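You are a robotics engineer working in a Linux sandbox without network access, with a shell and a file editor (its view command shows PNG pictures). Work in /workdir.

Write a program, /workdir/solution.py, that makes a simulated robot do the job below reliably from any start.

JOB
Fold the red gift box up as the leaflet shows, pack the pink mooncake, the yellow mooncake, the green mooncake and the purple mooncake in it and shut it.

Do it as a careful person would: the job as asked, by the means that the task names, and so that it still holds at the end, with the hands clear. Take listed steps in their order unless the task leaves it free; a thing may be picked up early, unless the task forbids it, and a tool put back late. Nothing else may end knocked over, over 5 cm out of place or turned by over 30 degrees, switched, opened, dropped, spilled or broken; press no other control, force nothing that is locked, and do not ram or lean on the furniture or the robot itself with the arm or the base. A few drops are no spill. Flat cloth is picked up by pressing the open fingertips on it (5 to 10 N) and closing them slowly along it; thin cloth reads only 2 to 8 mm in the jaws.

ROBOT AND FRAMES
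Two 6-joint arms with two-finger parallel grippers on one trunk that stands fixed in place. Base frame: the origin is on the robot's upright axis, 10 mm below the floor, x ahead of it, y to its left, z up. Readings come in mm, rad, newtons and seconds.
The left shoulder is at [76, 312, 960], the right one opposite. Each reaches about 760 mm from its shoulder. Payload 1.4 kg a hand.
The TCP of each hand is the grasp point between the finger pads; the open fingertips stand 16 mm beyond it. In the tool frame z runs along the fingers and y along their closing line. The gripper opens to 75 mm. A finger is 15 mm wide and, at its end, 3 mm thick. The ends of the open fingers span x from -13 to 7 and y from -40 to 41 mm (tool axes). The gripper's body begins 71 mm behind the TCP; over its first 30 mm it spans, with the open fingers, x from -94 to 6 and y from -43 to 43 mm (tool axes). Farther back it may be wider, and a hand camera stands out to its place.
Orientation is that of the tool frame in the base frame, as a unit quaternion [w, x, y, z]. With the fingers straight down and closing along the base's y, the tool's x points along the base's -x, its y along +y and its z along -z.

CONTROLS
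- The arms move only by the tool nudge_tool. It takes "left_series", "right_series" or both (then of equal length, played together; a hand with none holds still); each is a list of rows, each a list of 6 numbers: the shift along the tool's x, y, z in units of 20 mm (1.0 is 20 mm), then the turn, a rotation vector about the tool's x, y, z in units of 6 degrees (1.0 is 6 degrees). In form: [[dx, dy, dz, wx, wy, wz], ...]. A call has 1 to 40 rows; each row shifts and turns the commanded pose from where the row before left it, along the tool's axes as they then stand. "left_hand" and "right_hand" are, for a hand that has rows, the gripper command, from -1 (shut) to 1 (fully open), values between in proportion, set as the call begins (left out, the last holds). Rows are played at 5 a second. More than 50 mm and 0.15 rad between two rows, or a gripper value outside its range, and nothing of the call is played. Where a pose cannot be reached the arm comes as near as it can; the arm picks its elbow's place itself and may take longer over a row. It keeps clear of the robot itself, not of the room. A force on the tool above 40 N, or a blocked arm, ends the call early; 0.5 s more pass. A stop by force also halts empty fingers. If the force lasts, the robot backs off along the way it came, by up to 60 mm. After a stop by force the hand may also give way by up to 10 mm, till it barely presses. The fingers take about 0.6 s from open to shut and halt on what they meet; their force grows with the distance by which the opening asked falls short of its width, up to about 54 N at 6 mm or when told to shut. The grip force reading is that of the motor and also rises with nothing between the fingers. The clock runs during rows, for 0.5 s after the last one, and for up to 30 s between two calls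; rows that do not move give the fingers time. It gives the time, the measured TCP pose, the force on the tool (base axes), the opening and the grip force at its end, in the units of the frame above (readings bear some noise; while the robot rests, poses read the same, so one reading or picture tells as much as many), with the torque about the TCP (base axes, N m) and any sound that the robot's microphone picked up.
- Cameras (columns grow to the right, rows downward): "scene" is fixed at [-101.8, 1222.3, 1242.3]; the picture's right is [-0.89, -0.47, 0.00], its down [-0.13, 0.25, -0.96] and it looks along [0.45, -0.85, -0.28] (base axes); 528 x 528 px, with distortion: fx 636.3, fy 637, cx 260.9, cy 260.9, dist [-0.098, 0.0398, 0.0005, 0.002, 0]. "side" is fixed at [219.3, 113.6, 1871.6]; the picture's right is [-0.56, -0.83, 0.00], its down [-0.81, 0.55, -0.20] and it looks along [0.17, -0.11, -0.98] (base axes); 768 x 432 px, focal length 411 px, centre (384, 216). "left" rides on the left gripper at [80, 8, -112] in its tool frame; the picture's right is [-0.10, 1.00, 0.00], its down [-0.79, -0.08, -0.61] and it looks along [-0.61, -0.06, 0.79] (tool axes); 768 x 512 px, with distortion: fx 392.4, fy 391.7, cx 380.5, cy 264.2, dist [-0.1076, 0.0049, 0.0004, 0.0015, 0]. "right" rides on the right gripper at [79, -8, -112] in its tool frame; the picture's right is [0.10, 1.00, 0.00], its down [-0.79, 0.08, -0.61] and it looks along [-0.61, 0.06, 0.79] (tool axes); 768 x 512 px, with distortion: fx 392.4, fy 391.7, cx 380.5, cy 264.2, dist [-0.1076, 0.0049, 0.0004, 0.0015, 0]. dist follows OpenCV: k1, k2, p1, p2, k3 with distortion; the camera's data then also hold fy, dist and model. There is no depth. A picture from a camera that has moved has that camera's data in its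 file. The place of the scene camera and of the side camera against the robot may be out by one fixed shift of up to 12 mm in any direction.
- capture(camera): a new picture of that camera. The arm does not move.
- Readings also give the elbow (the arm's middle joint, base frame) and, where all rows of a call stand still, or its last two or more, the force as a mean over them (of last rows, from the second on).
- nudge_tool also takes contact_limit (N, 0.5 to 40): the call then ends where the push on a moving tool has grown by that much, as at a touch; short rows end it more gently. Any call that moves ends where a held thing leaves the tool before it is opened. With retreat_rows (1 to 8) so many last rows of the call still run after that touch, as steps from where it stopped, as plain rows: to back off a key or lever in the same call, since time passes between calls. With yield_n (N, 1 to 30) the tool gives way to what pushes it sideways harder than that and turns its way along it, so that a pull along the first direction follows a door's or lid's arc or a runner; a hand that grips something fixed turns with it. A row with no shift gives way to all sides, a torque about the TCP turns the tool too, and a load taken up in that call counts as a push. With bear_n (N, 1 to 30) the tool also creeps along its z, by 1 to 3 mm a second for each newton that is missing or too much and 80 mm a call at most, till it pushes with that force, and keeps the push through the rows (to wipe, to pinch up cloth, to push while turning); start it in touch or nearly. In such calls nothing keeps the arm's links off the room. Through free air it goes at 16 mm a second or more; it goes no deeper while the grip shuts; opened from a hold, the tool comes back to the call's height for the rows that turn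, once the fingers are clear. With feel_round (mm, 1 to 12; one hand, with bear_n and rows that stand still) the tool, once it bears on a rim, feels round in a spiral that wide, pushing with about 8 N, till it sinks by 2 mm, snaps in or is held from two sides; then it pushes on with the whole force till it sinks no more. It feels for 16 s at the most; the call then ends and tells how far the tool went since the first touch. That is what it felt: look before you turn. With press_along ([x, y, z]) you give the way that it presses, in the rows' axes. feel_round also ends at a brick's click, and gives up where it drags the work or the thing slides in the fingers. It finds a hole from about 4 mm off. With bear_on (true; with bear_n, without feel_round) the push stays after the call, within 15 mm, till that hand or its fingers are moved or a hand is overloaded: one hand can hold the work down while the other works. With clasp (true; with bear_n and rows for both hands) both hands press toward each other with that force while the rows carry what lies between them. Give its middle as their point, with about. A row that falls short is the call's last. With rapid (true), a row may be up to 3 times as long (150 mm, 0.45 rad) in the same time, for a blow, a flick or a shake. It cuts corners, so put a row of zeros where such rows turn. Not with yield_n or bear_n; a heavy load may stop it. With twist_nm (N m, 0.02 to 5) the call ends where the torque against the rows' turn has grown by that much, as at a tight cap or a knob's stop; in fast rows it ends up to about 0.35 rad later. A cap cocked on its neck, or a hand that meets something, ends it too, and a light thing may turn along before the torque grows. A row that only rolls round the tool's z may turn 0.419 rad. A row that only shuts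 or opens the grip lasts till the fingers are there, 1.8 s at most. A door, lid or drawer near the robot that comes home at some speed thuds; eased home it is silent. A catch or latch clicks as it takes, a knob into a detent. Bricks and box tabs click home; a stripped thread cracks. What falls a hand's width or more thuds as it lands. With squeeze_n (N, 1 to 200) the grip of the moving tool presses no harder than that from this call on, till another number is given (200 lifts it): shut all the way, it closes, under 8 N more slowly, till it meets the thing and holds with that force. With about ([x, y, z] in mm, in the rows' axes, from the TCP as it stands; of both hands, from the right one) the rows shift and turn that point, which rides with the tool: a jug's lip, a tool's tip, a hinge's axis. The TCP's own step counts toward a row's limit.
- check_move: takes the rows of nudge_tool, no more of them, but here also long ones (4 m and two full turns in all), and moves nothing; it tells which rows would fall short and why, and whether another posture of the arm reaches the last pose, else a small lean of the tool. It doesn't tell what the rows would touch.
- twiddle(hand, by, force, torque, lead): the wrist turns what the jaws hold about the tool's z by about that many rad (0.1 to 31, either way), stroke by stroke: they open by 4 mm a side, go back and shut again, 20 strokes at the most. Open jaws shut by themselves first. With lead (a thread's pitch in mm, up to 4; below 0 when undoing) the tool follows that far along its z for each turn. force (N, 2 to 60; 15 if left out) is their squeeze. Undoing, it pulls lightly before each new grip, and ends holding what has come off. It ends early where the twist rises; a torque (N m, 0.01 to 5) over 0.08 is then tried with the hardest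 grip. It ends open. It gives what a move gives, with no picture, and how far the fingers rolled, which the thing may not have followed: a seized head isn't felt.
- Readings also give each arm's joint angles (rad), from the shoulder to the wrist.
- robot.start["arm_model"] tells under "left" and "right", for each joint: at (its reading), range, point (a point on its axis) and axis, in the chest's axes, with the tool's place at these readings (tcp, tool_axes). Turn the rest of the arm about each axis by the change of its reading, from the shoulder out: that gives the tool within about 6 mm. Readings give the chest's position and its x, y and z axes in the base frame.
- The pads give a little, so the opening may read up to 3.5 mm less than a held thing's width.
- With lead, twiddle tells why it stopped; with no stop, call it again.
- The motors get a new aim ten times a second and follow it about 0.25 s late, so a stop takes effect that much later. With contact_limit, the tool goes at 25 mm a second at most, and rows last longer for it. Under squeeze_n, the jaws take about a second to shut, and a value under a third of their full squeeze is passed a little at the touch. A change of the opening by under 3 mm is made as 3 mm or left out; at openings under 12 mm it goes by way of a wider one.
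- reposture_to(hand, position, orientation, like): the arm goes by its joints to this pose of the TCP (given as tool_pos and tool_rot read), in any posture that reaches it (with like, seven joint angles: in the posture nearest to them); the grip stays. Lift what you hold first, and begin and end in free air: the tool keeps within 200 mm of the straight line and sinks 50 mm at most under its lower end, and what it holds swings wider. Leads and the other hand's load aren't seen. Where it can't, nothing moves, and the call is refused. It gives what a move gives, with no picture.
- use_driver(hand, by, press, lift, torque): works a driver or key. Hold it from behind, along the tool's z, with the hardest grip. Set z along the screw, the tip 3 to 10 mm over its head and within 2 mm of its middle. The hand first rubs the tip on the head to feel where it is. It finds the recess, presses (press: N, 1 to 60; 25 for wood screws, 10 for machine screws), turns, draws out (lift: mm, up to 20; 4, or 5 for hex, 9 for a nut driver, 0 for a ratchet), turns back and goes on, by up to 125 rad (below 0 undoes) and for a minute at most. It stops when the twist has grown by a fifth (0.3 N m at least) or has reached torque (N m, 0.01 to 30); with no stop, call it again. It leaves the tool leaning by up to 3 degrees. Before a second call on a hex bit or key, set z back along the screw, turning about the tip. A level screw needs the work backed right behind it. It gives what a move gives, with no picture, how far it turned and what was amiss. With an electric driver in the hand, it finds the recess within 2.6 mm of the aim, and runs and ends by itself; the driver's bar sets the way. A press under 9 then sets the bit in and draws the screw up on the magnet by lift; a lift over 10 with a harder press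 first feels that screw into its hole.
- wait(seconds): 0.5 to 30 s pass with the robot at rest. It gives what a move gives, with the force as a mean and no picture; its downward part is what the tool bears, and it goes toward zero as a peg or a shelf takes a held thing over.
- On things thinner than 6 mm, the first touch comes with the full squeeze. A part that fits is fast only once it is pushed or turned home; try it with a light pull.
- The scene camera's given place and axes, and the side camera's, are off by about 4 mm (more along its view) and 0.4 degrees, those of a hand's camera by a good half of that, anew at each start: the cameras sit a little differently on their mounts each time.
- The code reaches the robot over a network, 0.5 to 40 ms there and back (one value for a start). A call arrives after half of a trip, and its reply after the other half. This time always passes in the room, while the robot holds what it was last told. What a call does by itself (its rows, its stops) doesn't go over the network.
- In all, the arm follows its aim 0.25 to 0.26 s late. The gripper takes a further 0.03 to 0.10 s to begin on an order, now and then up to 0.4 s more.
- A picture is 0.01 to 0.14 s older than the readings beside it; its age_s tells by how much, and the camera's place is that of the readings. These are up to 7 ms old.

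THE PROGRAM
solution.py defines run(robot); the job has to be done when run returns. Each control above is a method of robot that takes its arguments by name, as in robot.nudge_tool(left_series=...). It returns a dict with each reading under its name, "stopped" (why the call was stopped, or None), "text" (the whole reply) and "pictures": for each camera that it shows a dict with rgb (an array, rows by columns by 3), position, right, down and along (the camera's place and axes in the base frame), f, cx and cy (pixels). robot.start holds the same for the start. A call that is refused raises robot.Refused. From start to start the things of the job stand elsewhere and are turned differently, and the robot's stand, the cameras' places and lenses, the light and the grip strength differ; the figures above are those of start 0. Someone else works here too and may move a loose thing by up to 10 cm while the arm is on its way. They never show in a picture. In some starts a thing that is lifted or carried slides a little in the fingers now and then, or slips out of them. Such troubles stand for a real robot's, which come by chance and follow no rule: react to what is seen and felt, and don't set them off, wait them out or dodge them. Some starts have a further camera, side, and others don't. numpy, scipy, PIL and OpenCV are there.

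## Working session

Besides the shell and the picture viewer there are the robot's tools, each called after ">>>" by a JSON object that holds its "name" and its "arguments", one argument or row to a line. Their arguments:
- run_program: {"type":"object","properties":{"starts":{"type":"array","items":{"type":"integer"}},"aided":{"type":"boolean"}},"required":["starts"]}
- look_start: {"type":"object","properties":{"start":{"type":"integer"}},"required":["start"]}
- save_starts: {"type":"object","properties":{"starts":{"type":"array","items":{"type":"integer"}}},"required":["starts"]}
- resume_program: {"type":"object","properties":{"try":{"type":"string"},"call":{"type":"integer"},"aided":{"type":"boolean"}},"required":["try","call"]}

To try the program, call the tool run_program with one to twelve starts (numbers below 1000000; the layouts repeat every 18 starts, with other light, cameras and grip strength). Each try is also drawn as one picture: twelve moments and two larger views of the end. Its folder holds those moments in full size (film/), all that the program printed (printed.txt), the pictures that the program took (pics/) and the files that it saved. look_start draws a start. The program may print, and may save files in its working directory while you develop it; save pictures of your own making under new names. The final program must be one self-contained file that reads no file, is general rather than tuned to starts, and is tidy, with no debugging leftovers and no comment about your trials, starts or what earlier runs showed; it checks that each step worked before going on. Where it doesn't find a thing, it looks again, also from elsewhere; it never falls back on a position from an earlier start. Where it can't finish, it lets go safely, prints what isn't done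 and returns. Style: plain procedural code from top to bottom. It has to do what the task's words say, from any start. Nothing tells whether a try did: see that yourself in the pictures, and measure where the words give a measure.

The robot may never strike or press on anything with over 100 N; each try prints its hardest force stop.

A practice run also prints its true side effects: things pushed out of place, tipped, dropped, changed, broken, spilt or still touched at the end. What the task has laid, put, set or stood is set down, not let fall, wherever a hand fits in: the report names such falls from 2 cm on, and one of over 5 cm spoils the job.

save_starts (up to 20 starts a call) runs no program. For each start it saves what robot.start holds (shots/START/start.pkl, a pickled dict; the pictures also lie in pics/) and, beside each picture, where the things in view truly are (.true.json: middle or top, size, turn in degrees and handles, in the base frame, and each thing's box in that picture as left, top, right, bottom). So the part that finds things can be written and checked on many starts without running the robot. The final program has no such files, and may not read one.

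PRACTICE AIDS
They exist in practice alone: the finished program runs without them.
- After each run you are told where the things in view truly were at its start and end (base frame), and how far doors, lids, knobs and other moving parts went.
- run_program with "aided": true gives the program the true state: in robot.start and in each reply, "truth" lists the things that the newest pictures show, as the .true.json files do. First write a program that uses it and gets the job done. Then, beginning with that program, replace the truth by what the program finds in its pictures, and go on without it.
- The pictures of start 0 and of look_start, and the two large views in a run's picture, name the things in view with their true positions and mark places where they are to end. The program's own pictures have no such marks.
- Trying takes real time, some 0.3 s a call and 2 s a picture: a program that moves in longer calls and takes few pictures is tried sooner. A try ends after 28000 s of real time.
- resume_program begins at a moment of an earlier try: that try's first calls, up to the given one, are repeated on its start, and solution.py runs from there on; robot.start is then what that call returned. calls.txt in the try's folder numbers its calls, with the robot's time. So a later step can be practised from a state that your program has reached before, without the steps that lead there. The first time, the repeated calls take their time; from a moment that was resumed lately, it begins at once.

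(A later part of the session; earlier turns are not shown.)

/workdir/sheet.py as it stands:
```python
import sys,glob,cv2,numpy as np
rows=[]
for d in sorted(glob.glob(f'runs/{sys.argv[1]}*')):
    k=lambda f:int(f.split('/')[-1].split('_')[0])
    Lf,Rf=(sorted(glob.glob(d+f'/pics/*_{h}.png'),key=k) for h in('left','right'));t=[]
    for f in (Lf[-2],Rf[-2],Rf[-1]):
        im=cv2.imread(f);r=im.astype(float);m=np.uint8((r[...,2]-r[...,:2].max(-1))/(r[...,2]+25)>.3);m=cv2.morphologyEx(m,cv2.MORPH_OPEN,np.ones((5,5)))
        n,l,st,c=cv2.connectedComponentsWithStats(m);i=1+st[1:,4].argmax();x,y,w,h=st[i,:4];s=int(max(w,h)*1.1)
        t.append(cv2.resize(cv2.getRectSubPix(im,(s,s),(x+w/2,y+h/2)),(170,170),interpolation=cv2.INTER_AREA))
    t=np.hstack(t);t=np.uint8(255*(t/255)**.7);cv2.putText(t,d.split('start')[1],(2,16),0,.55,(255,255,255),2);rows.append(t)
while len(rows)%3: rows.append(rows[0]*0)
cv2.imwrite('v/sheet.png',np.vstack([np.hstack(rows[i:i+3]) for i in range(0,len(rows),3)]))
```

>>> {"name": "run_program", "arguments": {
  "starts": [412,413,414,415,416,417,419,421,425,426,437,443]
}}

```text
start 412: the program ran to its end; ended at 874 s after 511 calls; force stops 0; side effects: none; picture: runs/105_start412/film.png
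truly, at the start (base frame, mm): red gift box middle [463.0, 7.0, 732.0], turned -93.0 degrees; pink mooncake middle [563.0, -191.0, 742.0], turned 88.0 degrees; red gift box inside top [467.0, 6.0, 733.0], turned -93.0 degrees; yellow mooncake middle [578.0, -303.0, 742.0], turned -139.0 degrees; green mooncake middle [577.0, 230.0, 742.0], turned -24.0 degrees; purple mooncake middle [441.0, 344.0, 742.0], turned 151.0 degrees; red gift box left front ear middle [377.0, 124.0, 732.0], turned to -0.0 degrees (shut 90.0, open 0.0); red gift box front wall middle [371.0, 11.0, 732.0], turned to 0.0 degrees (shut 90.0, open 0.0); red gift box left outer wall middle [468.0, 124.0, 732.0], turned to 0.0 degrees (shut 90.0, open 0.0); red gift box left wall top middle [470.0, 156.0, 732.0], turned to 0.0 degrees (shut 90.0, open 0.0); red gift box left inner wall middle [471.0, 188.0, 732.0], turned to 0.0 degrees (shut 90.0, open 0.0); red gift box right front ear middle [366.0, -103.0, 732.0], turned to -0.0 degrees (shut 90.0, open 0.0); red gift box left back ear middle [560.0, 116.0, 732.0], turned to 0.0 degrees (shut 90.0, open 0.0); red gift box right outer wall middle [458.0, -111.0, 732.0], turned to 0.0 degrees (shut 90.0, open 0.0); red gift box back wall middle [556.0, 2.0, 732.0], turned to -0.0 degrees (shut 90.0, open 0.0); red gift box right wall top middle [456.0, -143.0, 732.0], turned to 0.0 degrees (shut 90.0, open 0.0)
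truly, at the end (base frame, mm): red gift box middle [379.0, -9.0, 732.0], turned -92.0 degrees; red gift box right wall top middle [375.0, -94.0, 790.0], turned to 80.1 degrees (shut 90.0, open 0.0); red gift box right outer wall middle [375.0, -97.0, 761.0], turned to 89.6 degrees (shut 90.0, open 0.0); red gift box left wall top middle [382.0, 77.0, 790.0], turned to 80.7 degrees (shut 90.0, open 0.0); red gift box right inner wall middle [375.0, -90.0, 762.0], turned to 99.1 degrees (shut 90.0, open 0.0); red gift box right lid wing middle [375.0, -83.0, 766.0], turned to 97.6 degrees (shut 90.0, open 0.0); red gift box left outer wall middle [382.0, 80.0, 761.0], turned to 89.6 degrees (shut 90.0, open 0.0); red gift box left inner wall middle [382.0, 73.0, 762.0], turned to 98.5 degrees (shut 90.0, open 0.0)
truly, parts that move: red gift box left front ear turns from 90 (shut) to 0 (open) degrees: -0 at the start, -0.1 to 154.3 on the way, 89.6 at the end; red gift box front wall turns from 90 (shut) to 0 (open) degrees: 0 at the start, 0 to 127.5 on the way, 89.1 at the end; red gift box left outer wall turns from 90 (shut) to 0 (open) degrees: 0 at the start, -0.1 to 90.7 on the way, 89.6 at the end; red gift box left wall top turns from 90 (shut) to 0 (open) degrees: 0 at the start, 0 to 95.8 on the way, 80.7 at the end; red gift box left inner wall turns from 90 (shut) to 0 (open) degrees: 0 at the start, 0 to 109.8 on the way, 98.5 at the end; red gift box right front ear turns from 90 (shut) to 0 (open) degrees: -0 at the start, -0 to 156.2 on the way, 89.6 at the end; red gift box left back ear turns from 90 (shut) to 0 (open) degrees: 0 at the start, -45.4 to 136.3 on the way, 89.6 at the end; red gift box right outer wall turns from 90 (shut) to 0 (open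) degrees: 0 at the start, 0 to 90.6 on the way, 89.6 at the end
The box is folded, packed and shut.

start 413: the program ran to its end; ended at 902 s after 520 calls; force stops 0; side effects: none; picture: runs/105_start413/film.png
truly, at the start (base frame, mm): red gift box middle [437.0, -250.0, 751.0], turned 15.0 degrees; pink mooncake middle [225.0, -467.0, 761.0], turned -168.0 degrees; red gift box inside top [436.0, -246.0, 752.0], turned 15.0 degrees; yellow mooncake middle [454.0, -611.0, 761.0], turned -156.0 degrees; green mooncake middle [553.0, -28.0, 761.0], turned 101.0 degrees; purple mooncake middle [574.0, 69.0, 761.0], turned 143.0 degrees; red gift box left front ear middle [351.0, -367.0, 751.0], turned to -0.0 degrees (shut 90.0, open 0.0); red gift box left inner wall middle [261.0, -295.0, 751.0], turned to 0.0 degrees (shut 90.0, open 0.0); red gift box left wall top middle [292.0, -287.0, 751.0], turned to 0.0 degrees (shut 90.0, open 0.0); red gift box left outer wall middle [323.0, -279.0, 751.0], turned to 0.0 degrees (shut 90.0, open 0.0); red gift box front wall middle [461.0, -339.0, 751.0], turned to 0.0 degrees (shut 90.0, open 0.0); red gift box left back ear middle [304.0, -189.0, 751.0], turned to 0.0 degrees (shut 90.0, open 0.0); red gift box back wall middle [414.0, -159.0, 751.0], turned to -0.0 degrees (shut 90.0, open 0.0); red gift box tuck flap middle [368.0, 14.0, 751.0], turned to -0.0 degrees (shut 90.0, open 0.0); red gift box right front ear middle [570.0, -310.0, 751.0], turned to -0.0 degrees (shut 90.0, open 0.0); red gift box left lid wing middle [295.0, -94.0, 751.0], turned to 0.0 degrees (shut 90.0, open 0.0)
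truly, at the end (base frame, mm): red gift box middle [410.0, 0.0, 751.0], turned -90.0 degrees; red gift box left wall top middle [410.0, 86.0, 809.0], turned to 80.8 degrees (shut 90.0, open 0.0); red gift box right wall top middle [410.0, -85.0, 809.0], turned to 80.6 degrees (shut 90.0, open 0.0); red gift box left outer wall middle [410.0, 89.0, 780.0], turned to 89.6 degrees (shut 90.0, open 0.0); red gift box right outer wall middle [410.0, -88.0, 780.0], turned to 89.6 degrees (shut 90.0, open 0.0); red gift box left inner wall middle [410.0, 82.0, 781.0], turned to 98.4 degrees (shut 90.0, open 0.0); red gift box right inner wall middle [410.0, -81.0, 781.0], turned to 98.6 degrees (shut 90.0, open 0.0)
truly, parts that move: red gift box left front ear turns from 90 (shut) to 0 (open) degrees: -0 at the start, -0 to 149 on the way, 89.6 at the end; red gift box left inner wall turns from 90 (shut) to 0 (open) degrees: 0 at the start, 0 to 109.4 on the way, 98.4 at the end; red gift box left wall top turns from 90 (shut) to 0 (open) degrees: 0 at the start, 0 to 97.9 on the way, 80.8 at the end; red gift box left outer wall turns from 90 (shut) to 0 (open) degrees: 0 at the start, -0.1 to 90.7 on the way, 89.6 at the end; red gift box front wall turns from 90 (shut) to 0 (open) degrees: 0 at the start, 0 to 127.6 on the way, 89.1 at the end; red gift box left back ear turns from 90 (shut) to 0 (open) degrees: 0 at the start, -45.1 to 138.7 on the way, 89.6 at the end; red gift box back wall turns from 90 (shut) to 0 (open) degrees: -0 at the start, -0 to 153.1 on the way, 91.3 at the end; red gift box tuck flap turns from 90 (shut) to 0 (open) degrees: -0 at the start, -0.6 to 113.9 on the way, 88.8 at the end
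The box is folded, packed and shut.

start 414: the program ran to its end; ended at 867 s after 512 calls; force stops 0; side effects: none; picture: runs/105_start414/film.png
truly, at the start (base frame, mm): red gift box middle [467.0, 12.0, 749.0], turned -39.0 degrees; pink mooncake middle [532.0, -319.0, 760.0], turned -118.0 degrees; red gift box inside top [469.0, 15.0, 751.0], turned -39.0 degrees; yellow mooncake middle [694.0, -177.0, 760.0], turned 18.0 degrees; green mooncake middle [547.0, 448.0, 760.0], turned 84.0 degrees; purple mooncake middle [439.0, 315.0, 760.0], turned 92.0 degrees; red gift box left inner wall middle [326.0, 127.0, 749.0], turned to 0.0 degrees (shut 90.0, open 0.0); red gift box left wall top middle [351.0, 107.0, 749.0], turned to 0.0 degrees (shut 90.0, open 0.0); red gift box left back ear middle [437.0, 155.0, 749.0], turned to 0.0 degrees (shut 90.0, open 0.0); red gift box left outer wall middle [376.0, 86.0, 749.0], turned to 0.0 degrees (shut 90.0, open 0.0); red gift box left lid wing middle [509.0, 218.0, 749.0], turned to 0.0 degrees (shut 90.0, open 0.0); red gift box left front ear middle [321.0, 13.0, 749.0], turned to -0.0 degrees (shut 90.0, open 0.0); red gift box back wall middle [526.0, 84.0, 749.0], turned to -0.0 degrees (shut 90.0, open 0.0); red gift box lid middle [584.0, 154.0, 749.0], turned to 0.0 degrees (shut 90.0, open 0.0); red gift box front wall middle [408.0, -60.0, 749.0], turned to 0.0 degrees (shut 90.0, open 0.0); red gift box tuck flap middle [640.0, 222.0, 749.0], turned to -0.0 degrees (shut 90.0, open 0.0)
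truly, at the end (base frame, mm): red gift box middle [396.0, 8.0, 749.0], turned -86.0 degrees; red gift box left wall top middle [390.0, 93.0, 808.0], turned to 80.1 degrees (shut 90.0, open 0.0); red gift box left outer wall middle [389.0, 96.0, 779.0], turned to 89.6 degrees (shut 90.0, open 0.0); red gift box right wall top middle [402.0, -77.0, 808.0], turned to 80.4 degrees (shut 90.0, open 0.0); red gift box left inner wall middle [390.0, 89.0, 780.0], turned to 99.0 degrees (shut 90.0, open 0.0); red gift box right outer wall middle [402.0, -80.0, 779.0], turned to 89.6 degrees (shut 90.0, open 0.0); red gift box right inner wall middle [402.0, -73.0, 780.0], turned to 98.8 degrees (shut 90.0, open 0.0)
truly, parts that move: red gift box left inner wall turns from 90 (shut) to 0 (open) degrees: 0 at the start, 0 to 109 on the way, 99 at the end; red gift box left wall top turns from 90 (shut) to 0 (open) degrees: 0 at the start, 0 to 98.2 on the way, 80.1 at the end; red gift box left back ear turns from 90 (shut) to 0 (open) degrees: 0 at the start, -38.1 to 135.8 on the way, 89.6 at the end; red gift box left outer wall turns from 90 (shut) to 0 (open) degrees: 0 at the start, -0.1 to 91.1 on the way, 89.6 at the end; red gift box left lid wing turns from 90 (shut) to 0 (open) degrees: 0 at the start, 0 to 172 on the way, 96.9 at the end; red gift box left front ear turns from 90 (shut) to 0 (open) degrees: -0 at the start, -0 to 153 on the way, 89.6 at the end; red gift box back wall turns from 90 (shut) to 0 (open) degrees: -0 at the start, -0 to 151 on the way, 91.3 at the end; red gift box lid turns from 90 (shut) to 0 (open) degrees: 0 at the start, -32 to 90.8 on the way, 90.8 at the end
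The box is folded, packed and shut.

start 415: the program ran to its end; ended at 921 s after 522 calls; force stops 0; side effects: none; picture: runs/105_start415/film.png
truly, at the start (base frame, mm): red gift box middle [333.0, -282.0, 743.0], turned -99.0 degrees; pink mooncake middle [237.0, -540.0, 754.0], turned 10.0 degrees; red gift box inside top [337.0, -283.0, 745.0], turned -99.0 degrees; yellow mooncake middle [508.0, -553.0, 754.0], turned 121.0 degrees; green mooncake middle [643.0, -143.0, 754.0], turned 172.0 degrees; purple mooncake middle [448.0, -28.0, 754.0], turned -154.0 degrees; red gift box right outer wall middle [315.0, -398.0, 743.0], turned to 0.0 degrees (shut 90.0, open 0.0); red gift box right wall top middle [311.0, -430.0, 743.0], turned to 0.0 degrees (shut 90.0, open 0.0); red gift box right front ear middle [225.0, -380.0, 743.0], turned to -0.0 degrees (shut 90.0, open 0.0); red gift box right inner wall middle [306.0, -462.0, 743.0], turned to 0.0 degrees (shut 90.0, open 0.0); red gift box right back ear middle [407.0, -408.0, 743.0], turned to 0.0 degrees (shut 90.0, open 0.0); red gift box front wall middle [242.0, -268.0, 743.0], turned to 0.0 degrees (shut 90.0, open 0.0); red gift box back wall middle [425.0, -296.0, 743.0], turned to -0.0 degrees (shut 90.0, open 0.0); red gift box right lid wing middle [502.0, -408.0, 743.0], turned to 0.0 degrees (shut 90.0, open 0.0); red gift box left outer wall middle [351.0, -166.0, 743.0], turned to 0.0 degrees (shut 90.0, open 0.0); red gift box lid middle [516.0, -310.0, 743.0], turned to -0.0 degrees (shut 90.0, open 0.0)
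truly, at the end (base frame, mm): red gift box middle [452.0, -137.0, 743.0], turned -90.0 degrees; red gift box right wall top middle [451.0, -222.0, 802.0], turned to 82.1 degrees (shut 90.0, open 0.0); red gift box right outer wall middle [451.0, -226.0, 773.0], turned to 89.6 degrees (shut 90.0, open 0.0); red gift box right inner wall middle [451.0, -219.0, 774.0], turned to 97.1 degrees (shut 90.0, open 0.0); red gift box right lid wing middle [451.0, -212.0, 778.0], turned to 96.9 degrees (shut 90.0, open 0.0); red gift box front wall middle [387.0, -137.0, 772.0], turned to 89.2 degrees (shut 90.0, open 0.0); red gift box tuck flap middle [390.0, -137.0, 771.0], turned to 88.7 degrees (shut 90.0, open 0.0); red gift box lid middle [452.0, -137.0, 799.0], turned to 90.9 degrees (shut 90.0, open 0.0)
truly, parts that move: red gift box right outer wall turns from 90 (shut) to 0 (open) degrees: 0 at the start, -0.1 to 90.5 on the way, 89.6 at the end; red gift box right wall top turns from 90 (shut) to 0 (open) degrees: 0 at the start, 0 to 98.9 on the way, 82.1 at the end; red gift box right front ear turns from 90 (shut) to 0 (open) degrees: -0 at the start, -0 to 149.7 on the way, 89.6 at the end; red gift box right inner wall turns from 90 (shut) to 0 (open) degrees: 0 at the start, 0 to 109.6 on the way, 97.1 at the end; red gift box right back ear turns from 90 (shut) to 0 (open) degrees: 0 at the start, -28 to 142.8 on the way, 89.6 at the end; red gift box front wall turns from 90 (shut) to 0 (open) degrees: 0 at the start, 0 to 126.9 on the way, 89.2 at the end; red gift box back wall turns from 90 (shut) to 0 (open) degrees: -0 at the start, -0 to 148.3 on the way, 91.2 at the end; red gift box right lid wing turns from 90 (shut) to 0 (open) degrees: 0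 at the start, 0 to 172 on the way, 96.9 at the end
The box is folded, packed and shut.

start 416: the program ran to its end; ended at 884 s after 516 calls; force stops 0; side effects: none; picture: runs/105_start416/film.png
truly, at the start (base frame, mm): red gift box middle [308.0, 19.0, 738.0], turned -83.0 degrees; pink mooncake middle [507.0, -232.0, 748.0], turned -104.0 degrees; red gift box inside top [312.0, 19.0, 739.0], turned -83.0 degrees; yellow mooncake middle [612.0, -121.0, 748.0], turned -147.0 degrees; green mooncake middle [393.0, 332.0, 748.0], turned -173.0 degrees; purple mooncake middle [520.0, 343.0, 748.0], turned 131.0 degrees; red gift box left inner wall middle [285.0, 199.0, 738.0], turned to 0.0 degrees (shut 90.0, open 0.0); red gift box left wall top middle [289.0, 168.0, 738.0], turned to 0.0 degrees (shut 90.0, open 0.0); red gift box left back ear middle [385.0, 143.0, 738.0], turned to 0.0 degrees (shut 90.0, open 0.0); red gift box left outer wall middle [293.0, 136.0, 738.0], turned to 0.0 degrees (shut 90.0, open 0.0); red gift box left front ear middle [203.0, 120.0, 738.0], turned to -0.0 degrees (shut 90.0, open 0.0); red gift box left lid wing middle [480.0, 140.0, 738.0], turned to 0.0 degrees (shut 90.0, open 0.0); red gift box back wall middle [400.0, 30.0, 738.0], turned to -0.0 degrees (shut 90.0, open 0.0); red gift box lid middle [491.0, 42.0, 738.0], turned to -0.0 degrees (shut 90.0, open 0.0); red gift box front wall middle [216.0, 7.0, 738.0], turned to 0.0 degrees (shut 90.0, open 0.0); red gift box tuck flap middle [578.0, 52.0, 738.0], turned to -0.0 degrees (shut 90.0, open 0.0)
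truly, at the end (base frame, mm): red gift box middle [426.0, 5.0, 738.0], turned -91.0 degrees; red gift box left wall top middle [428.0, 90.0, 797.0], turned to 80.0 degrees (shut 90.0, open 0.0); red gift box left outer wall middle [428.0, 93.0, 767.0], turned to 89.6 degrees (shut 90.0, open 0.0); red gift box right wall top middle [425.0, -80.0, 796.0], turned to 80.9 degrees (shut 90.0, open 0.0); red gift box left inner wall middle [428.0, 86.0, 769.0], turned to 99.1 degrees (shut 90.0, open 0.0); red gift box right outer wall middle [425.0, -84.0, 767.0], turned to 89.6 degrees (shut 90.0, open 0.0)
truly, parts that move: red gift box left inner wall turns from 90 (shut) to 0 (open) degrees: 0 at the start, 0 to 109.7 on the way, 99.1 at the end; red gift box left wall top turns from 90 (shut) to 0 (open) degrees: 0 at the start, 0 to 97.7 on the way, 80 at the end; red gift box left back ear turns from 90 (shut) to 0 (open) degrees: 0 at the start, -50.7 to 139.9 on the way, 89.6 at the end; red gift box left outer wall turns from 90 (shut) to 0 (open) degrees: 0 at the start, -0.1 to 90.6 on the way, 89.6 at the end; red gift box left front ear turns from 90 (shut) to 0 (open) degrees: -0 at the start, -0 to 148.9 on the way, 89.6 at the end; red gift box left lid wing turns from 90 (shut) to 0 (open) degrees: 0 at the start, 0 to 172 on the way, 96.9 at the end; red gift box back wall turns from 90 (shut) to 0 (open) degrees: -0 at the start, -0 to 154.8 on the way, 91.3 at the end; red gift box lid turns from 90 (shut) to 0 (open) degrees: -0 at the start, -33.1 to 90.8 on the way, 90.8 at the end
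The box is folded, packed and shut.

start 417: the program ran to its end; ended at 869 s after 505 calls; force stops 0; side effects: none; picture: runs/105_start417/film.png
truly, at the start (base frame, mm): red gift box middle [452.0, -100.0, 748.0], turned -93.0 degrees; pink mooncake middle [568.0, -367.0, 759.0], turned 124.0 degrees; red gift box inside top [456.0, -100.0, 750.0], turned -93.0 degrees; yellow mooncake middle [717.0, -295.0, 759.0], turned -98.0 degrees; green mooncake middle [622.0, 297.0, 759.0], turned -172.0 degrees; purple mooncake middle [649.0, 83.0, 759.0], turned 179.0 degrees; red gift box right front ear middle [355.0, -209.0, 748.0], turned to -0.0 degrees (shut 90.0, open 0.0); red gift box front wall middle [359.0, -95.0, 748.0], turned to 0.0 degrees (shut 90.0, open 0.0); red gift box right outer wall middle [447.0, -217.0, 748.0], turned to 0.0 degrees (shut 90.0, open 0.0); red gift box right wall top middle [445.0, -249.0, 748.0], turned to 0.0 degrees (shut 90.0, open 0.0); red gift box right inner wall middle [444.0, -281.0, 748.0], turned to 0.0 degrees (shut 90.0, open 0.0); red gift box left front ear middle [366.0, 18.0, 748.0], turned to -0.0 degrees (shut 90.0, open 0.0); red gift box right back ear middle [538.0, -217.0, 748.0], turned to 0.0 degrees (shut 90.0, open 0.0); red gift box left outer wall middle [457.0, 18.0, 748.0], turned to 0.0 degrees (shut 90.0, open 0.0); red gift box back wall middle [545.0, -104.0, 748.0], turned to -0.0 degrees (shut 90.0, open 0.0); red gift box left wall top middle [459.0, 50.0, 748.0], turned to 0.0 degrees (shut 90.0, open 0.0)
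truly, at the end (base frame, mm): red gift box middle [409.0, 4.0, 748.0], turned -92.0 degrees; red gift box left wall top middle [411.0, 89.0, 807.0], turned to 84.8 degrees (shut 90.0, open 0.0); red gift box right wall top middle [407.0, -81.0, 807.0], turned to 82.7 degrees (shut 90.0, open 0.0); red gift box left outer wall middle [411.0, 92.0, 778.0], turned to 89.5 degrees (shut 90.0, open 0.0); red gift box right outer wall middle [406.0, -85.0, 778.0], turned to 89.6 degrees (shut 90.0, open 0.0); red gift box left inner wall middle [411.0, 85.0, 778.0], turned to 94.4 degrees (shut 90.0, open 0.0); red gift box right inner wall middle [407.0, -78.0, 779.0], turned to 96.5 degrees (shut 90.0, open 0.0)
truly, parts that move: red gift box right front ear turns from 90 (shut) to 0 (open) degrees: -0 at the start, -0 to 155.5 on the way, 89.6 at the end; red gift box front wall turns from 90 (shut) to 0 (open) degrees: 0 at the start, 0 to 127.3 on the way, 89.1 at the end; red gift box right outer wall turns from 90 (shut) to 0 (open) degrees: 0 at the start, 0 to 90.5 on the way, 89.6 at the end; red gift box right wall top turns from 90 (shut) to 0 (open) degrees: 0 at the start, 0 to 98.2 on the way, 82.7 at the end; red gift box right inner wall turns from 90 (shut) to 0 (open) degrees: 0 at the start, 0 to 109.8 on the way, 96.5 at the end; red gift box left front ear turns from 90 (shut) to 0 (open) degrees: -0 at the start, -0 to 153.1 on the way, 89.6 at the end; red gift box right back ear turns from 90 (shut) to 0 (open) degrees: 0 at the start, -47.3 to 137.2 on the way, 89.6 at the end; red gift box left outer wall turns from 90 (shut) to 0 (open) degrees: 0 at the start, -0.1 to 90.6 on the way, 89.5 at the end
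The box is folded, packed and shut.

start 419: the program ran to its end; ended at 929 s after 550 calls; force stops 0; side effects: none; picture: runs/105_start419/film.png
truly, at the start (base frame, mm): red gift box middle [434.0, -126.0, 748.0], turned 14.0 degrees; pink mooncake middle [453.0, -355.0, 759.0], turned -56.0 degrees; red gift box inside top [433.0, -122.0, 750.0], turned 14.0 degrees; yellow mooncake middle [325.0, -306.0, 759.0], turned -94.0 degrees; green mooncake middle [618.0, 198.0, 759.0], turned -134.0 degrees; purple mooncake middle [615.0, 21.0, 759.0], turned -7.0 degrees; red gift box left front ear middle [346.0, -242.0, 748.0], turned to -0.0 degrees (shut 90.0, open 0.0); red gift box left wall top middle [289.0, -162.0, 748.0], turned to 0.0 degrees (shut 90.0, open 0.0); red gift box left inner wall middle [258.0, -170.0, 748.0], turned to 0.0 degrees (shut 90.0, open 0.0); red gift box left outer wall middle [320.0, -154.0, 748.0], turned to 0.0 degrees (shut 90.0, open 0.0); red gift box front wall middle [456.0, -216.0, 748.0], turned to 0.0 degrees (shut 90.0, open 0.0); red gift box left back ear middle [302.0, -64.0, 748.0], turned to 0.0 degrees (shut 90.0, open 0.0); red gift box back wall middle [412.0, -36.0, 748.0], turned to -0.0 degrees (shut 90.0, open 0.0); red gift box tuck flap middle [369.0, 138.0, 748.0], turned to -0.0 degrees (shut 90.0, open 0.0); red gift box right front ear middle [566.0, -188.0, 748.0], turned to -0.0 degrees (shut 90.0, open 0.0); red gift box left lid wing middle [294.0, 31.0, 748.0], turned to 0.0 degrees (shut 90.0, open 0.0)
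truly, at the end (base frame, mm): red gift box middle [423.0, 1.0, 748.0], turned -91.0 degrees; red gift box right wall top middle [421.0, -84.0, 807.0], turned to 83.8 degrees (shut 90.0, open 0.0); red gift box left wall top middle [424.0, 86.0, 807.0], turned to 84.5 degrees (shut 90.0, open 0.0); red gift box right outer wall middle [421.0, -87.0, 778.0], turned to 89.6 degrees (shut 90.0, open 0.0); red gift box left outer wall middle [424.0, 90.0, 778.0], turned to 89.5 degrees (shut 90.0, open 0.0); red gift box right inner wall middle [421.0, -80.0, 779.0], turned to 95.5 degrees (shut 90.0, open 0.0); red gift box left inner wall middle [424.0, 82.0, 779.0], turned to 94.8 degrees (shut 90.0, open 0.0)
truly, parts that move: red gift box left front ear turns from 90 (shut) to 0 (open) degrees: -0 at the start, -0 to 151.8 on the way, 89.6 at the end; red gift box left wall top turns from 90 (shut) to 0 (open) degrees: 0 at the start, 0 to 97.9 on the way, 84.5 at the end; red gift box left inner wall turns from 90 (shut) to 0 (open) degrees: 0 at the start, 0 to 109.3 on the way, 94.8 at the end; red gift box left outer wall turns from 90 (shut) to 0 (open) degrees: 0 at the start, -0.1 to 90.9 on the way, 89.5 at the end; red gift box front wall turns from 90 (shut) to 0 (open) degrees: 0 at the start, 0 to 127.1 on the way, 89.1 at the end; red gift box left back ear turns from 90 (shut) to 0 (open) degrees: 0 at the start, -42.2 to 137.5 on the way, 89.6 at the end; red gift box back wall turns from 90 (shut) to 0 (open) degrees: -0 at the start, -0 to 152.2 on the way, 91.3 at the end; red gift box tuck flap turns from 90 (shut) to 0 (open) degrees: -0 at the start, -0.2 to 117.2 on the way, 88.8 at the end
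The box is folded, packed and shut.

start 421: the program ran to its end; ended at 1017 s after 595 calls; force stops 0; side effects: none; picture: runs/105_start421/film.png
truly, at the start (base frame, mm): red gift box middle [440.0, -61.0, 737.0], turned 112.0 degrees; pink mooncake middle [480.0, -344.0, 748.0], turned -97.0 degrees; red gift box inside top [437.0, -62.0, 739.0], turned 112.0 degrees; yellow mooncake middle [382.0, -325.0, 748.0], turned -172.0 degrees; green mooncake middle [446.0, 249.0, 748.0], turned 101.0 degrees; purple mooncake middle [399.0, 321.0, 748.0], turned -62.0 degrees; red gift box right inner wall middle [373.0, 108.0, 737.0], turned to 0.0 degrees (shut 90.0, open 0.0); red gift box right wall top middle [384.0, 78.0, 737.0], turned to 0.0 degrees (shut 90.0, open 0.0); red gift box right outer wall middle [396.0, 48.0, 737.0], turned to 0.0 degrees (shut 90.0, open 0.0); red gift box right back ear middle [313.0, 10.0, 737.0], turned to 0.0 degrees (shut 90.0, open 0.0); red gift box right front ear middle [483.0, 79.0, 737.0], turned to -0.0 degrees (shut 90.0, open 0.0); red gift box right lid wing middle [231.0, -39.0, 737.0], turned to 0.0 degrees (shut 90.0, open 0.0); red gift box back wall middle [354.0, -96.0, 737.0], turned to -0.0 degrees (shut 90.0, open 0.0); red gift box lid middle [269.0, -130.0, 737.0], turned to -0.0 degrees (shut 90.0, open 0.0); red gift box front wall middle [526.0, -26.0, 737.0], turned to 0.0 degrees (shut 90.0, open 0.0); red gift box left lid wing middle [304.0, -222.0, 737.0], turned to 0.0 degrees (shut 90.0, open 0.0)
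truly, at the end (base frame, mm): red gift box middle [413.0, -22.0, 737.0], turned -91.0 degrees; red gift box right wall top middle [411.0, -107.0, 796.0], turned to 80.3 degrees (shut 90.0, open 0.0); red gift box right outer wall middle [411.0, -110.0, 767.0], turned to 89.6 degrees (shut 90.0, open 0.0); red gift box right inner wall middle [411.0, -103.0, 768.0], turned to 98.9 degrees (shut 90.0, open 0.0); red gift box left wall top middle [415.0, 63.0, 796.0], turned to 86.0 degrees (shut 90.0, open 0.0)
truly, parts that move: red gift box right inner wall turns from 90 (shut) to 0 (open) degrees: 0 at the start, 0 to 109.2 on the way, 98.9 at the end; red gift box right wall top turns from 90 (shut) to 0 (open) degrees: 0 at the start, 0 to 98.2 on the way, 80.3 at the end; red gift box right outer wall turns from 90 (shut) to 0 (open) degrees: 0 at the start, 0 to 90.5 on the way, 89.6 at the end; red gift box right back ear turns from 90 (shut) to 0 (open) degrees: 0 at the start, -50.4 to 141.5 on the way, 89.6 at the end; red gift box right front ear turns from 90 (shut) to 0 (open) degrees: -0 at the start, -0 to 155 on the way, 89.6 at the end; red gift box right lid wing turns from 90 (shut) to 0 (open) degrees: 0 at the start, 0 to 172 on the way, 96.9 at the end; red gift box back wall turns from 90 (shut) to 0 (open) degrees: -0 at the start, -0.1 to 154.6 on the way, 91.3 at the end; red gift box lid turns from 90 (shut) to 0 (open) degrees: -0 at the start, -31.7 to 90.8 on the way, 90.8 at the end
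The box is folded, packed and shut.

start 425: the program ran to its end; ended at 947 s after 555 calls; force stops 0; side effects: none; picture: runs/105_start425/film.png
truly, at the start (base frame, mm): red gift box middle [423.0, 29.0, 740.0], turned 49.0 degrees; pink mooncake middle [402.0, -220.0, 751.0], turned -53.0 degrees; red gift box inside top [420.0, 31.0, 742.0], turned 49.0 degrees; yellow mooncake middle [518.0, -167.0, 751.0], turned -28.0 degrees; green mooncake middle [264.0, 449.0, 751.0], turned 153.0 degrees; purple mooncake middle [392.0, 368.0, 751.0], turned -93.0 degrees; red gift box left wall top middle [325.0, -84.0, 740.0], turned to 0.0 degrees (shut 90.0, open 0.0); red gift box left inner wall middle [304.0, -109.0, 740.0], turned to 0.0 degrees (shut 90.0, open 0.0); red gift box left outer wall middle [346.0, -60.0, 740.0], turned to 0.0 degrees (shut 90.0, open 0.0); red gift box left back ear middle [279.0, 3.0, 740.0], turned to 0.0 degrees (shut 90.0, open 0.0); red gift box left front ear middle [418.0, -117.0, 740.0], turned to -0.0 degrees (shut 90.0, open 0.0); red gift box right lid wing middle [347.0, 225.0, 740.0], turned to 0.0 degrees (shut 90.0, open 0.0); red gift box lid middle [284.0, 150.0, 740.0], turned to 0.0 degrees (shut 90.0, open 0.0); red gift box back wall middle [353.0, 90.0, 740.0], turned to -0.0 degrees (shut 90.0, open 0.0); red gift box right back ear middle [428.0, 174.0, 740.0], turned to 0.0 degrees (shut 90.0, open 0.0); red gift box front wall middle [493.0, -32.0, 740.0], turned to 0.0 degrees (shut 90.0, open 0.0)
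truly, at the end (base frame, mm): red gift box middle [401.0, 3.0, 740.0], turned -83.0 degrees; red gift box left wall top middle [391.0, 88.0, 799.0], turned to 80.2 degrees (shut 90.0, open 0.0); red gift box right wall top middle [411.0, -81.0, 799.0], turned to 82.4 degrees (shut 90.0, open 0.0); red gift box left outer wall middle [391.0, 91.0, 769.0], turned to 89.6 degrees (shut 90.0, open 0.0); red gift box left inner wall middle [391.0, 84.0, 771.0], turned to 99.0 degrees (shut 90.0, open 0.0); red gift box right outer wall middle [412.0, -85.0, 769.0], turned to 89.6 degrees (shut 90.0, open 0.0); red gift box right inner wall middle [411.0, -78.0, 771.0], turned to 96.9 degrees (shut 90.0, open 0.0); red gift box right lid wing middle [410.0, -71.0, 775.0], turned to 96.5 degrees (shut 90.0, open 0.0)
truly, parts that move: red gift box left wall top turns from 90 (shut) to 0 (open) degrees: 0 at the start, 0 to 98.5 on the way, 80.2 at the end; red gift box left inner wall turns from 90 (shut) to 0 (open) degrees: 0 at the start, 0 to 110 on the way, 99 at the end; red gift box left outer wall turns from 90 (shut) to 0 (open) degrees: 0 at the start, -0.1 to 90.7 on the way, 89.6 at the end; red gift box left back ear turns from 90 (shut) to 0 (open) degrees: 0 at the start, -51.9 to 137.5 on the way, 89.6 at the end; red gift box left front ear turns from 90 (shut) to 0 (open) degrees: -0 at the start, -0 to 155.8 on the way, 89.6 at the end; red gift box right lid wing turns from 90 (shut) to 0 (open) degrees: 0 at the start, 0 to 172 on the way, 96.5 at the end; red gift box lid turns from 90 (shut) to 0 (open) degrees: 0 at the start, -34.8 to 90.9 on the way, 90.9 at the end; red gift box back wall turns from 90 (shut) to 0 (open) degrees: -0 at the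 start, -0 to 155.1 on the way, 91.2 at the end
The box is folded, packed and shut.

start 426: the program ran to its end; ended at 870 s after 499 calls; force stops 0; side effects: none; picture: runs/105_start426/film.png
truly, at the start (base frame, mm): red gift box middle [325.0, -49.0, 748.0], turned -95.0 degrees; pink mooncake middle [542.0, -263.0, 758.0], turned -159.0 degrees; red gift box inside top [329.0, -49.0, 749.0], turned -95.0 degrees; yellow mooncake middle [437.0, -266.0, 758.0], turned -117.0 degrees; green mooncake middle [521.0, 348.0, 758.0], turned -92.0 degrees; purple mooncake middle [374.0, 293.0, 758.0], turned -5.0 degrees; red gift box left wall top middle [339.0, 100.0, 748.0], turned to 0.0 degrees (shut 90.0, open 0.0); red gift box left inner wall middle [342.0, 132.0, 748.0], turned to 0.0 degrees (shut 90.0, open 0.0); red gift box left outer wall middle [336.0, 68.0, 748.0], turned to 0.0 degrees (shut 90.0, open 0.0); red gift box left front ear middle [245.0, 72.0, 748.0], turned to -0.0 degrees (shut 90.0, open 0.0); red gift box left back ear middle [427.0, 55.0, 748.0], turned to 0.0 degrees (shut 90.0, open 0.0); red gift box right outer wall middle [314.0, -166.0, 748.0], turned to 0.0 degrees (shut 90.0, open 0.0); red gift box right wall top middle [311.0, -198.0, 748.0], turned to 0.0 degrees (shut 90.0, open 0.0); red gift box right inner wall middle [308.0, -230.0, 748.0], turned to 0.0 degrees (shut 90.0, open 0.0); red gift box right front ear middle [223.0, -153.0, 748.0], turned to -0.0 degrees (shut 90.0, open 0.0); red gift box front wall middle [233.0, -40.0, 748.0], turned to 0.0 degrees (shut 90.0, open 0.0)
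truly, at the end (base frame, mm): red gift box middle [424.0, 2.0, 748.0], turned -89.0 degrees; red gift box left wall top middle [423.0, 87.0, 806.0], turned to 79.9 degrees (shut 90.0, open 0.0); red gift box right wall top middle [425.0, -83.0, 806.0], turned to 80.2 degrees (shut 90.0, open 0.0); red gift box left outer wall middle [423.0, 91.0, 777.0], turned to 89.6 degrees (shut 90.0, open 0.0); red gift box right outer wall middle [425.0, -86.0, 777.0], turned to 89.6 degrees (shut 90.0, open 0.0); red gift box left inner wall middle [423.0, 84.0, 778.0], turned to 99.3 degrees (shut 90.0, open 0.0); red gift box right inner wall middle [425.0, -79.0, 778.0], turned to 99.0 degrees (shut 90.0, open 0.0)
truly, parts that move: red gift box left wall top turns from 90 (shut) to 0 (open) degrees: 0 at the start, 0 to 98.4 on the way, 79.9 at the end; red gift box left inner wall turns from 90 (shut) to 0 (open) degrees: 0 at the start, 0 to 109.2 on the way, 99.3 at the end; red gift box left outer wall turns from 90 (shut) to 0 (open) degrees: 0 at the start, -0.1 to 90.7 on the way, 89.6 at the end; red gift box left front ear turns from 90 (shut) to 0 (open) degrees: -0 at the start, -0 to 152.6 on the way, 89.6 at the end; red gift box left back ear turns from 90 (shut) to 0 (open) degrees: 0 at the start, -30.5 to 139.3 on the way, 89.6 at the end; red gift box right outer wall turns from 90 (shut) to 0 (open) degrees: 0 at the start, 0 to 90.5 on the way, 89.6 at the end; red gift box right wall top turns from 90 (shut) to 0 (open) degrees: 0 at the start, 0 to 98.2 on the way, 80.2 at the end; red gift box right inner wall turns from 90 (shut) to 0 (open) degrees: 0 at the start, 0 to 109.1 on the way, 99 at the end
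The box is folded, packed and shut.

start 437: the program ran to its end; ended at 975 s after 583 calls; force stops 0; side effects: none; picture: runs/105_start437/film.png
truly, at the start (base frame, mm): red gift box middle [434.0, -126.0, 739.0], turned 14.0 degrees; pink mooncake middle [453.0, -355.0, 749.0], turned -56.0 degrees; red gift box inside top [433.0, -122.0, 740.0], turned 14.0 degrees; yellow mooncake middle [325.0, -306.0, 749.0], turned -94.0 degrees; green mooncake middle [618.0, 198.0, 749.0], turned -134.0 degrees; purple mooncake middle [615.0, 21.0, 749.0], turned -7.0 degrees; red gift box left front ear middle [346.0, -242.0, 739.0], turned to -0.0 degrees (shut 90.0, open 0.0); red gift box left outer wall middle [320.0, -154.0, 739.0], turned to 0.0 degrees (shut 90.0, open 0.0); red gift box left wall top middle [289.0, -162.0, 739.0], turned to 0.0 degrees (shut 90.0, open 0.0); red gift box left inner wall middle [258.0, -170.0, 739.0], turned to 0.0 degrees (shut 90.0, open 0.0); red gift box front wall middle [456.0, -216.0, 739.0], turned to 0.0 degrees (shut 90.0, open 0.0); red gift box left back ear middle [302.0, -64.0, 739.0], turned to 0.0 degrees (shut 90.0, open 0.0); red gift box back wall middle [412.0, -36.0, 739.0], turned to -0.0 degrees (shut 90.0, open 0.0); red gift box right front ear middle [566.0, -188.0, 739.0], turned to -0.0 degrees (shut 90.0, open 0.0); red gift box right outer wall middle [548.0, -98.0, 739.0], turned to 0.0 degrees (shut 90.0, open 0.0); red gift box left lid wing middle [294.0, 31.0, 739.0], turned to 0.0 degrees (shut 90.0, open 0.0)
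truly, at the end (base frame, mm): red gift box middle [405.0, -12.0, 739.0], turned -93.0 degrees; red gift box right wall top middle [400.0, -97.0, 797.0], turned to 83.6 degrees (shut 90.0, open 0.0); red gift box right outer wall middle [400.0, -100.0, 768.0], turned to 89.6 degrees (shut 90.0, open 0.0); red gift box right inner wall middle [401.0, -93.0, 769.0], turned to 95.7 degrees (shut 90.0, open 0.0); red gift box right lid wing middle [400.0, -86.0, 773.0], turned to 96.9 degrees (shut 90.0, open 0.0); red gift box left wall top middle [410.0, 73.0, 797.0], turned to 80.9 degrees (shut 90.0, open 0.0); red gift box left outer wall middle [410.0, 77.0, 768.0], turned to 89.6 degrees (shut 90.0, open 0.0); red gift box left inner wall middle [410.0, 70.0, 769.0], turned to 98.3 degrees (shut 90.0, open 0.0)
truly, parts that move: red gift box left front ear turns from 90 (shut) to 0 (open) degrees: -0 at the start, -0 to 155.4 on the way, 89.6 at the end; red gift box left outer wall turns from 90 (shut) to 0 (open) degrees: 0 at the start, 0 to 90.6 on the way, 89.6 at the end; red gift box left wall top turns from 90 (shut) to 0 (open) degrees: 0 at the start, 0 to 97.8 on the way, 80.9 at the end; red gift box left inner wall turns from 90 (shut) to 0 (open) degrees: 0 at the start, 0 to 110.1 on the way, 98.3 at the end; red gift box front wall turns from 90 (shut) to 0 (open) degrees: 0 at the start, 0 to 127.7 on the way, 89.1 at the end; red gift box left back ear turns from 90 (shut) to 0 (open) degrees: 0 at the start, -45.5 to 139.2 on the way, 89.6 at the end; red gift box back wall turns from 90 (shut) to 0 (open) degrees: -0 at the start, -0 to 153.2 on the way, 91.3 at the end; red gift box right front ear turns from 90 (shut) to 0 (open) degrees: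 -0 at the start, -0 to 152.8 on the way, 89.6 at the end
The box is folded, packed and shut.

start 443: the program ran to its end; ended at 954 s after 563 calls; force stops 0; side effects: none; picture: runs/105_start443/film.png
truly, at the start (base frame, mm): red gift box middle [423.0, 29.0, 743.0], turned 49.0 degrees; pink mooncake middle [402.0, -220.0, 753.0], turned -53.0 degrees; red gift box inside top [420.0, 31.0, 744.0], turned 49.0 degrees; yellow mooncake middle [518.0, -167.0, 753.0], turned -28.0 degrees; green mooncake middle [264.0, 449.0, 753.0], turned 153.0 degrees; purple mooncake middle [392.0, 368.0, 753.0], turned -93.0 degrees; red gift box left back ear middle [279.0, 3.0, 743.0], turned to 0.0 degrees (shut 90.0, open 0.0); red gift box left wall top middle [325.0, -84.0, 743.0], turned to 0.0 degrees (shut 90.0, open 0.0); red gift box left inner wall middle [304.0, -109.0, 743.0], turned to 0.0 degrees (shut 90.0, open 0.0); red gift box left outer wall middle [346.0, -60.0, 743.0], turned to 0.0 degrees (shut 90.0, open 0.0); red gift box left lid wing middle [218.0, 76.0, 743.0], turned to 0.0 degrees (shut 90.0, open 0.0); red gift box back wall middle [353.0, 90.0, 743.0], turned to -0.0 degrees (shut 90.0, open 0.0); red gift box left front ear middle [418.0, -117.0, 743.0], turned to -0.0 degrees (shut 90.0, open 0.0); red gift box lid middle [284.0, 150.0, 743.0], turned to 0.0 degrees (shut 90.0, open 0.0); red gift box right lid wing middle [347.0, 225.0, 743.0], turned to 0.0 degrees (shut 90.0, open 0.0); red gift box tuck flap middle [218.0, 207.0, 743.0], turned to -0.0 degrees (shut 90.0, open 0.0)
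truly, at the end (base frame, mm): red gift box middle [393.0, 8.0, 743.0], turned -87.0 degrees; red gift box left wall top middle [389.0, 93.0, 801.0], turned to 80.7 degrees (shut 90.0, open 0.0); red gift box right wall top middle [397.0, -78.0, 801.0], turned to 81.4 degrees (shut 90.0, open 0.0); red gift box left outer wall middle [389.0, 96.0, 772.0], turned to 89.6 degrees (shut 90.0, open 0.0); red gift box left inner wall middle [389.0, 89.0, 773.0], turned to 98.5 degrees (shut 90.0, open 0.0); red gift box right outer wall middle [397.0, -81.0, 772.0], turned to 89.6 degrees (shut 90.0, open 0.0); red gift box right inner wall middle [397.0, -74.0, 773.0], turned to 97.8 degrees (shut 90.0, open 0.0)
truly, parts that move: red gift box left back ear turns from 90 (shut) to 0 (open) degrees: 0 at the start, -46.7 to 138.9 on the way, 89.6 at the end; red gift box left wall top turns from 90 (shut) to 0 (open) degrees: 0 at the start, 0 to 97.9 on the way, 80.7 at the end; red gift box left inner wall turns from 90 (shut) to 0 (open) degrees: 0 at the start, 0 to 109.9 on the way, 98.5 at the end; red gift box left outer wall turns from 90 (shut) to 0 (open) degrees: 0 at the start, 0 to 91 on the way, 89.6 at the end; red gift box left lid wing turns from 90 (shut) to 0 (open) degrees: 0 at the start, 0 to 172 on the way, 96.4 at the end; red gift box back wall turns from 90 (shut) to 0 (open) degrees: -0 at the start, -0 to 153.6 on the way, 91.3 at the end; red gift box left front ear turns from 90 (shut) to 0 (open) degrees: -0 at the start, -0 to 155.2 on the way, 89.6 at the end; red gift box lid turns from 90 (shut) to 0 (open) degrees: 0 at the start, -32.7 to 90.8 on the way, 90.8 at the end
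The box is folded, packed and shut.
```

```bash
cd /workdir; python3 sheet.py 105; grep -c reposture runs/105_*/calls.txt | tr '\n' ' '; cat runs/105_*/printed.txt | sort | uniq -c; cmp solution.py final_105.py; grep -n -i -E "open\(|pickle|truth|say\(|start [0-9]|trial|debug|TODO|import " solution.py
```

```text
runs/105_start412/calls.txt:0 runs/105_start413/calls.txt:0 runs/105_start414/calls.txt:0 runs/105_start415/calls.txt:2 runs/105_start416/calls.txt:0 runs/105_start417/calls.txt:0 runs/105_start419/calls.txt:0 runs/105_start421/calls.txt:2 runs/105_start425/calls.txt:0 runs/105_start426/calls.txt:0 runs/105_start437/calls.txt:1 runs/105_start443/calls.txt:0      12 The box is folded, packed and shut.
9:from itertools import product
11:import cv2
12:import numpy as np
13:from scipy.ndimage import map_coordinates
14:from scipy.optimize import least_squares
15:from scipy.spatial.transform import Rotation
555:                trial = state + way * share * stride * np.eye(len(state))[index]
556:                score = overlap(shots, trial)
558:                    best, state = score, trial
```

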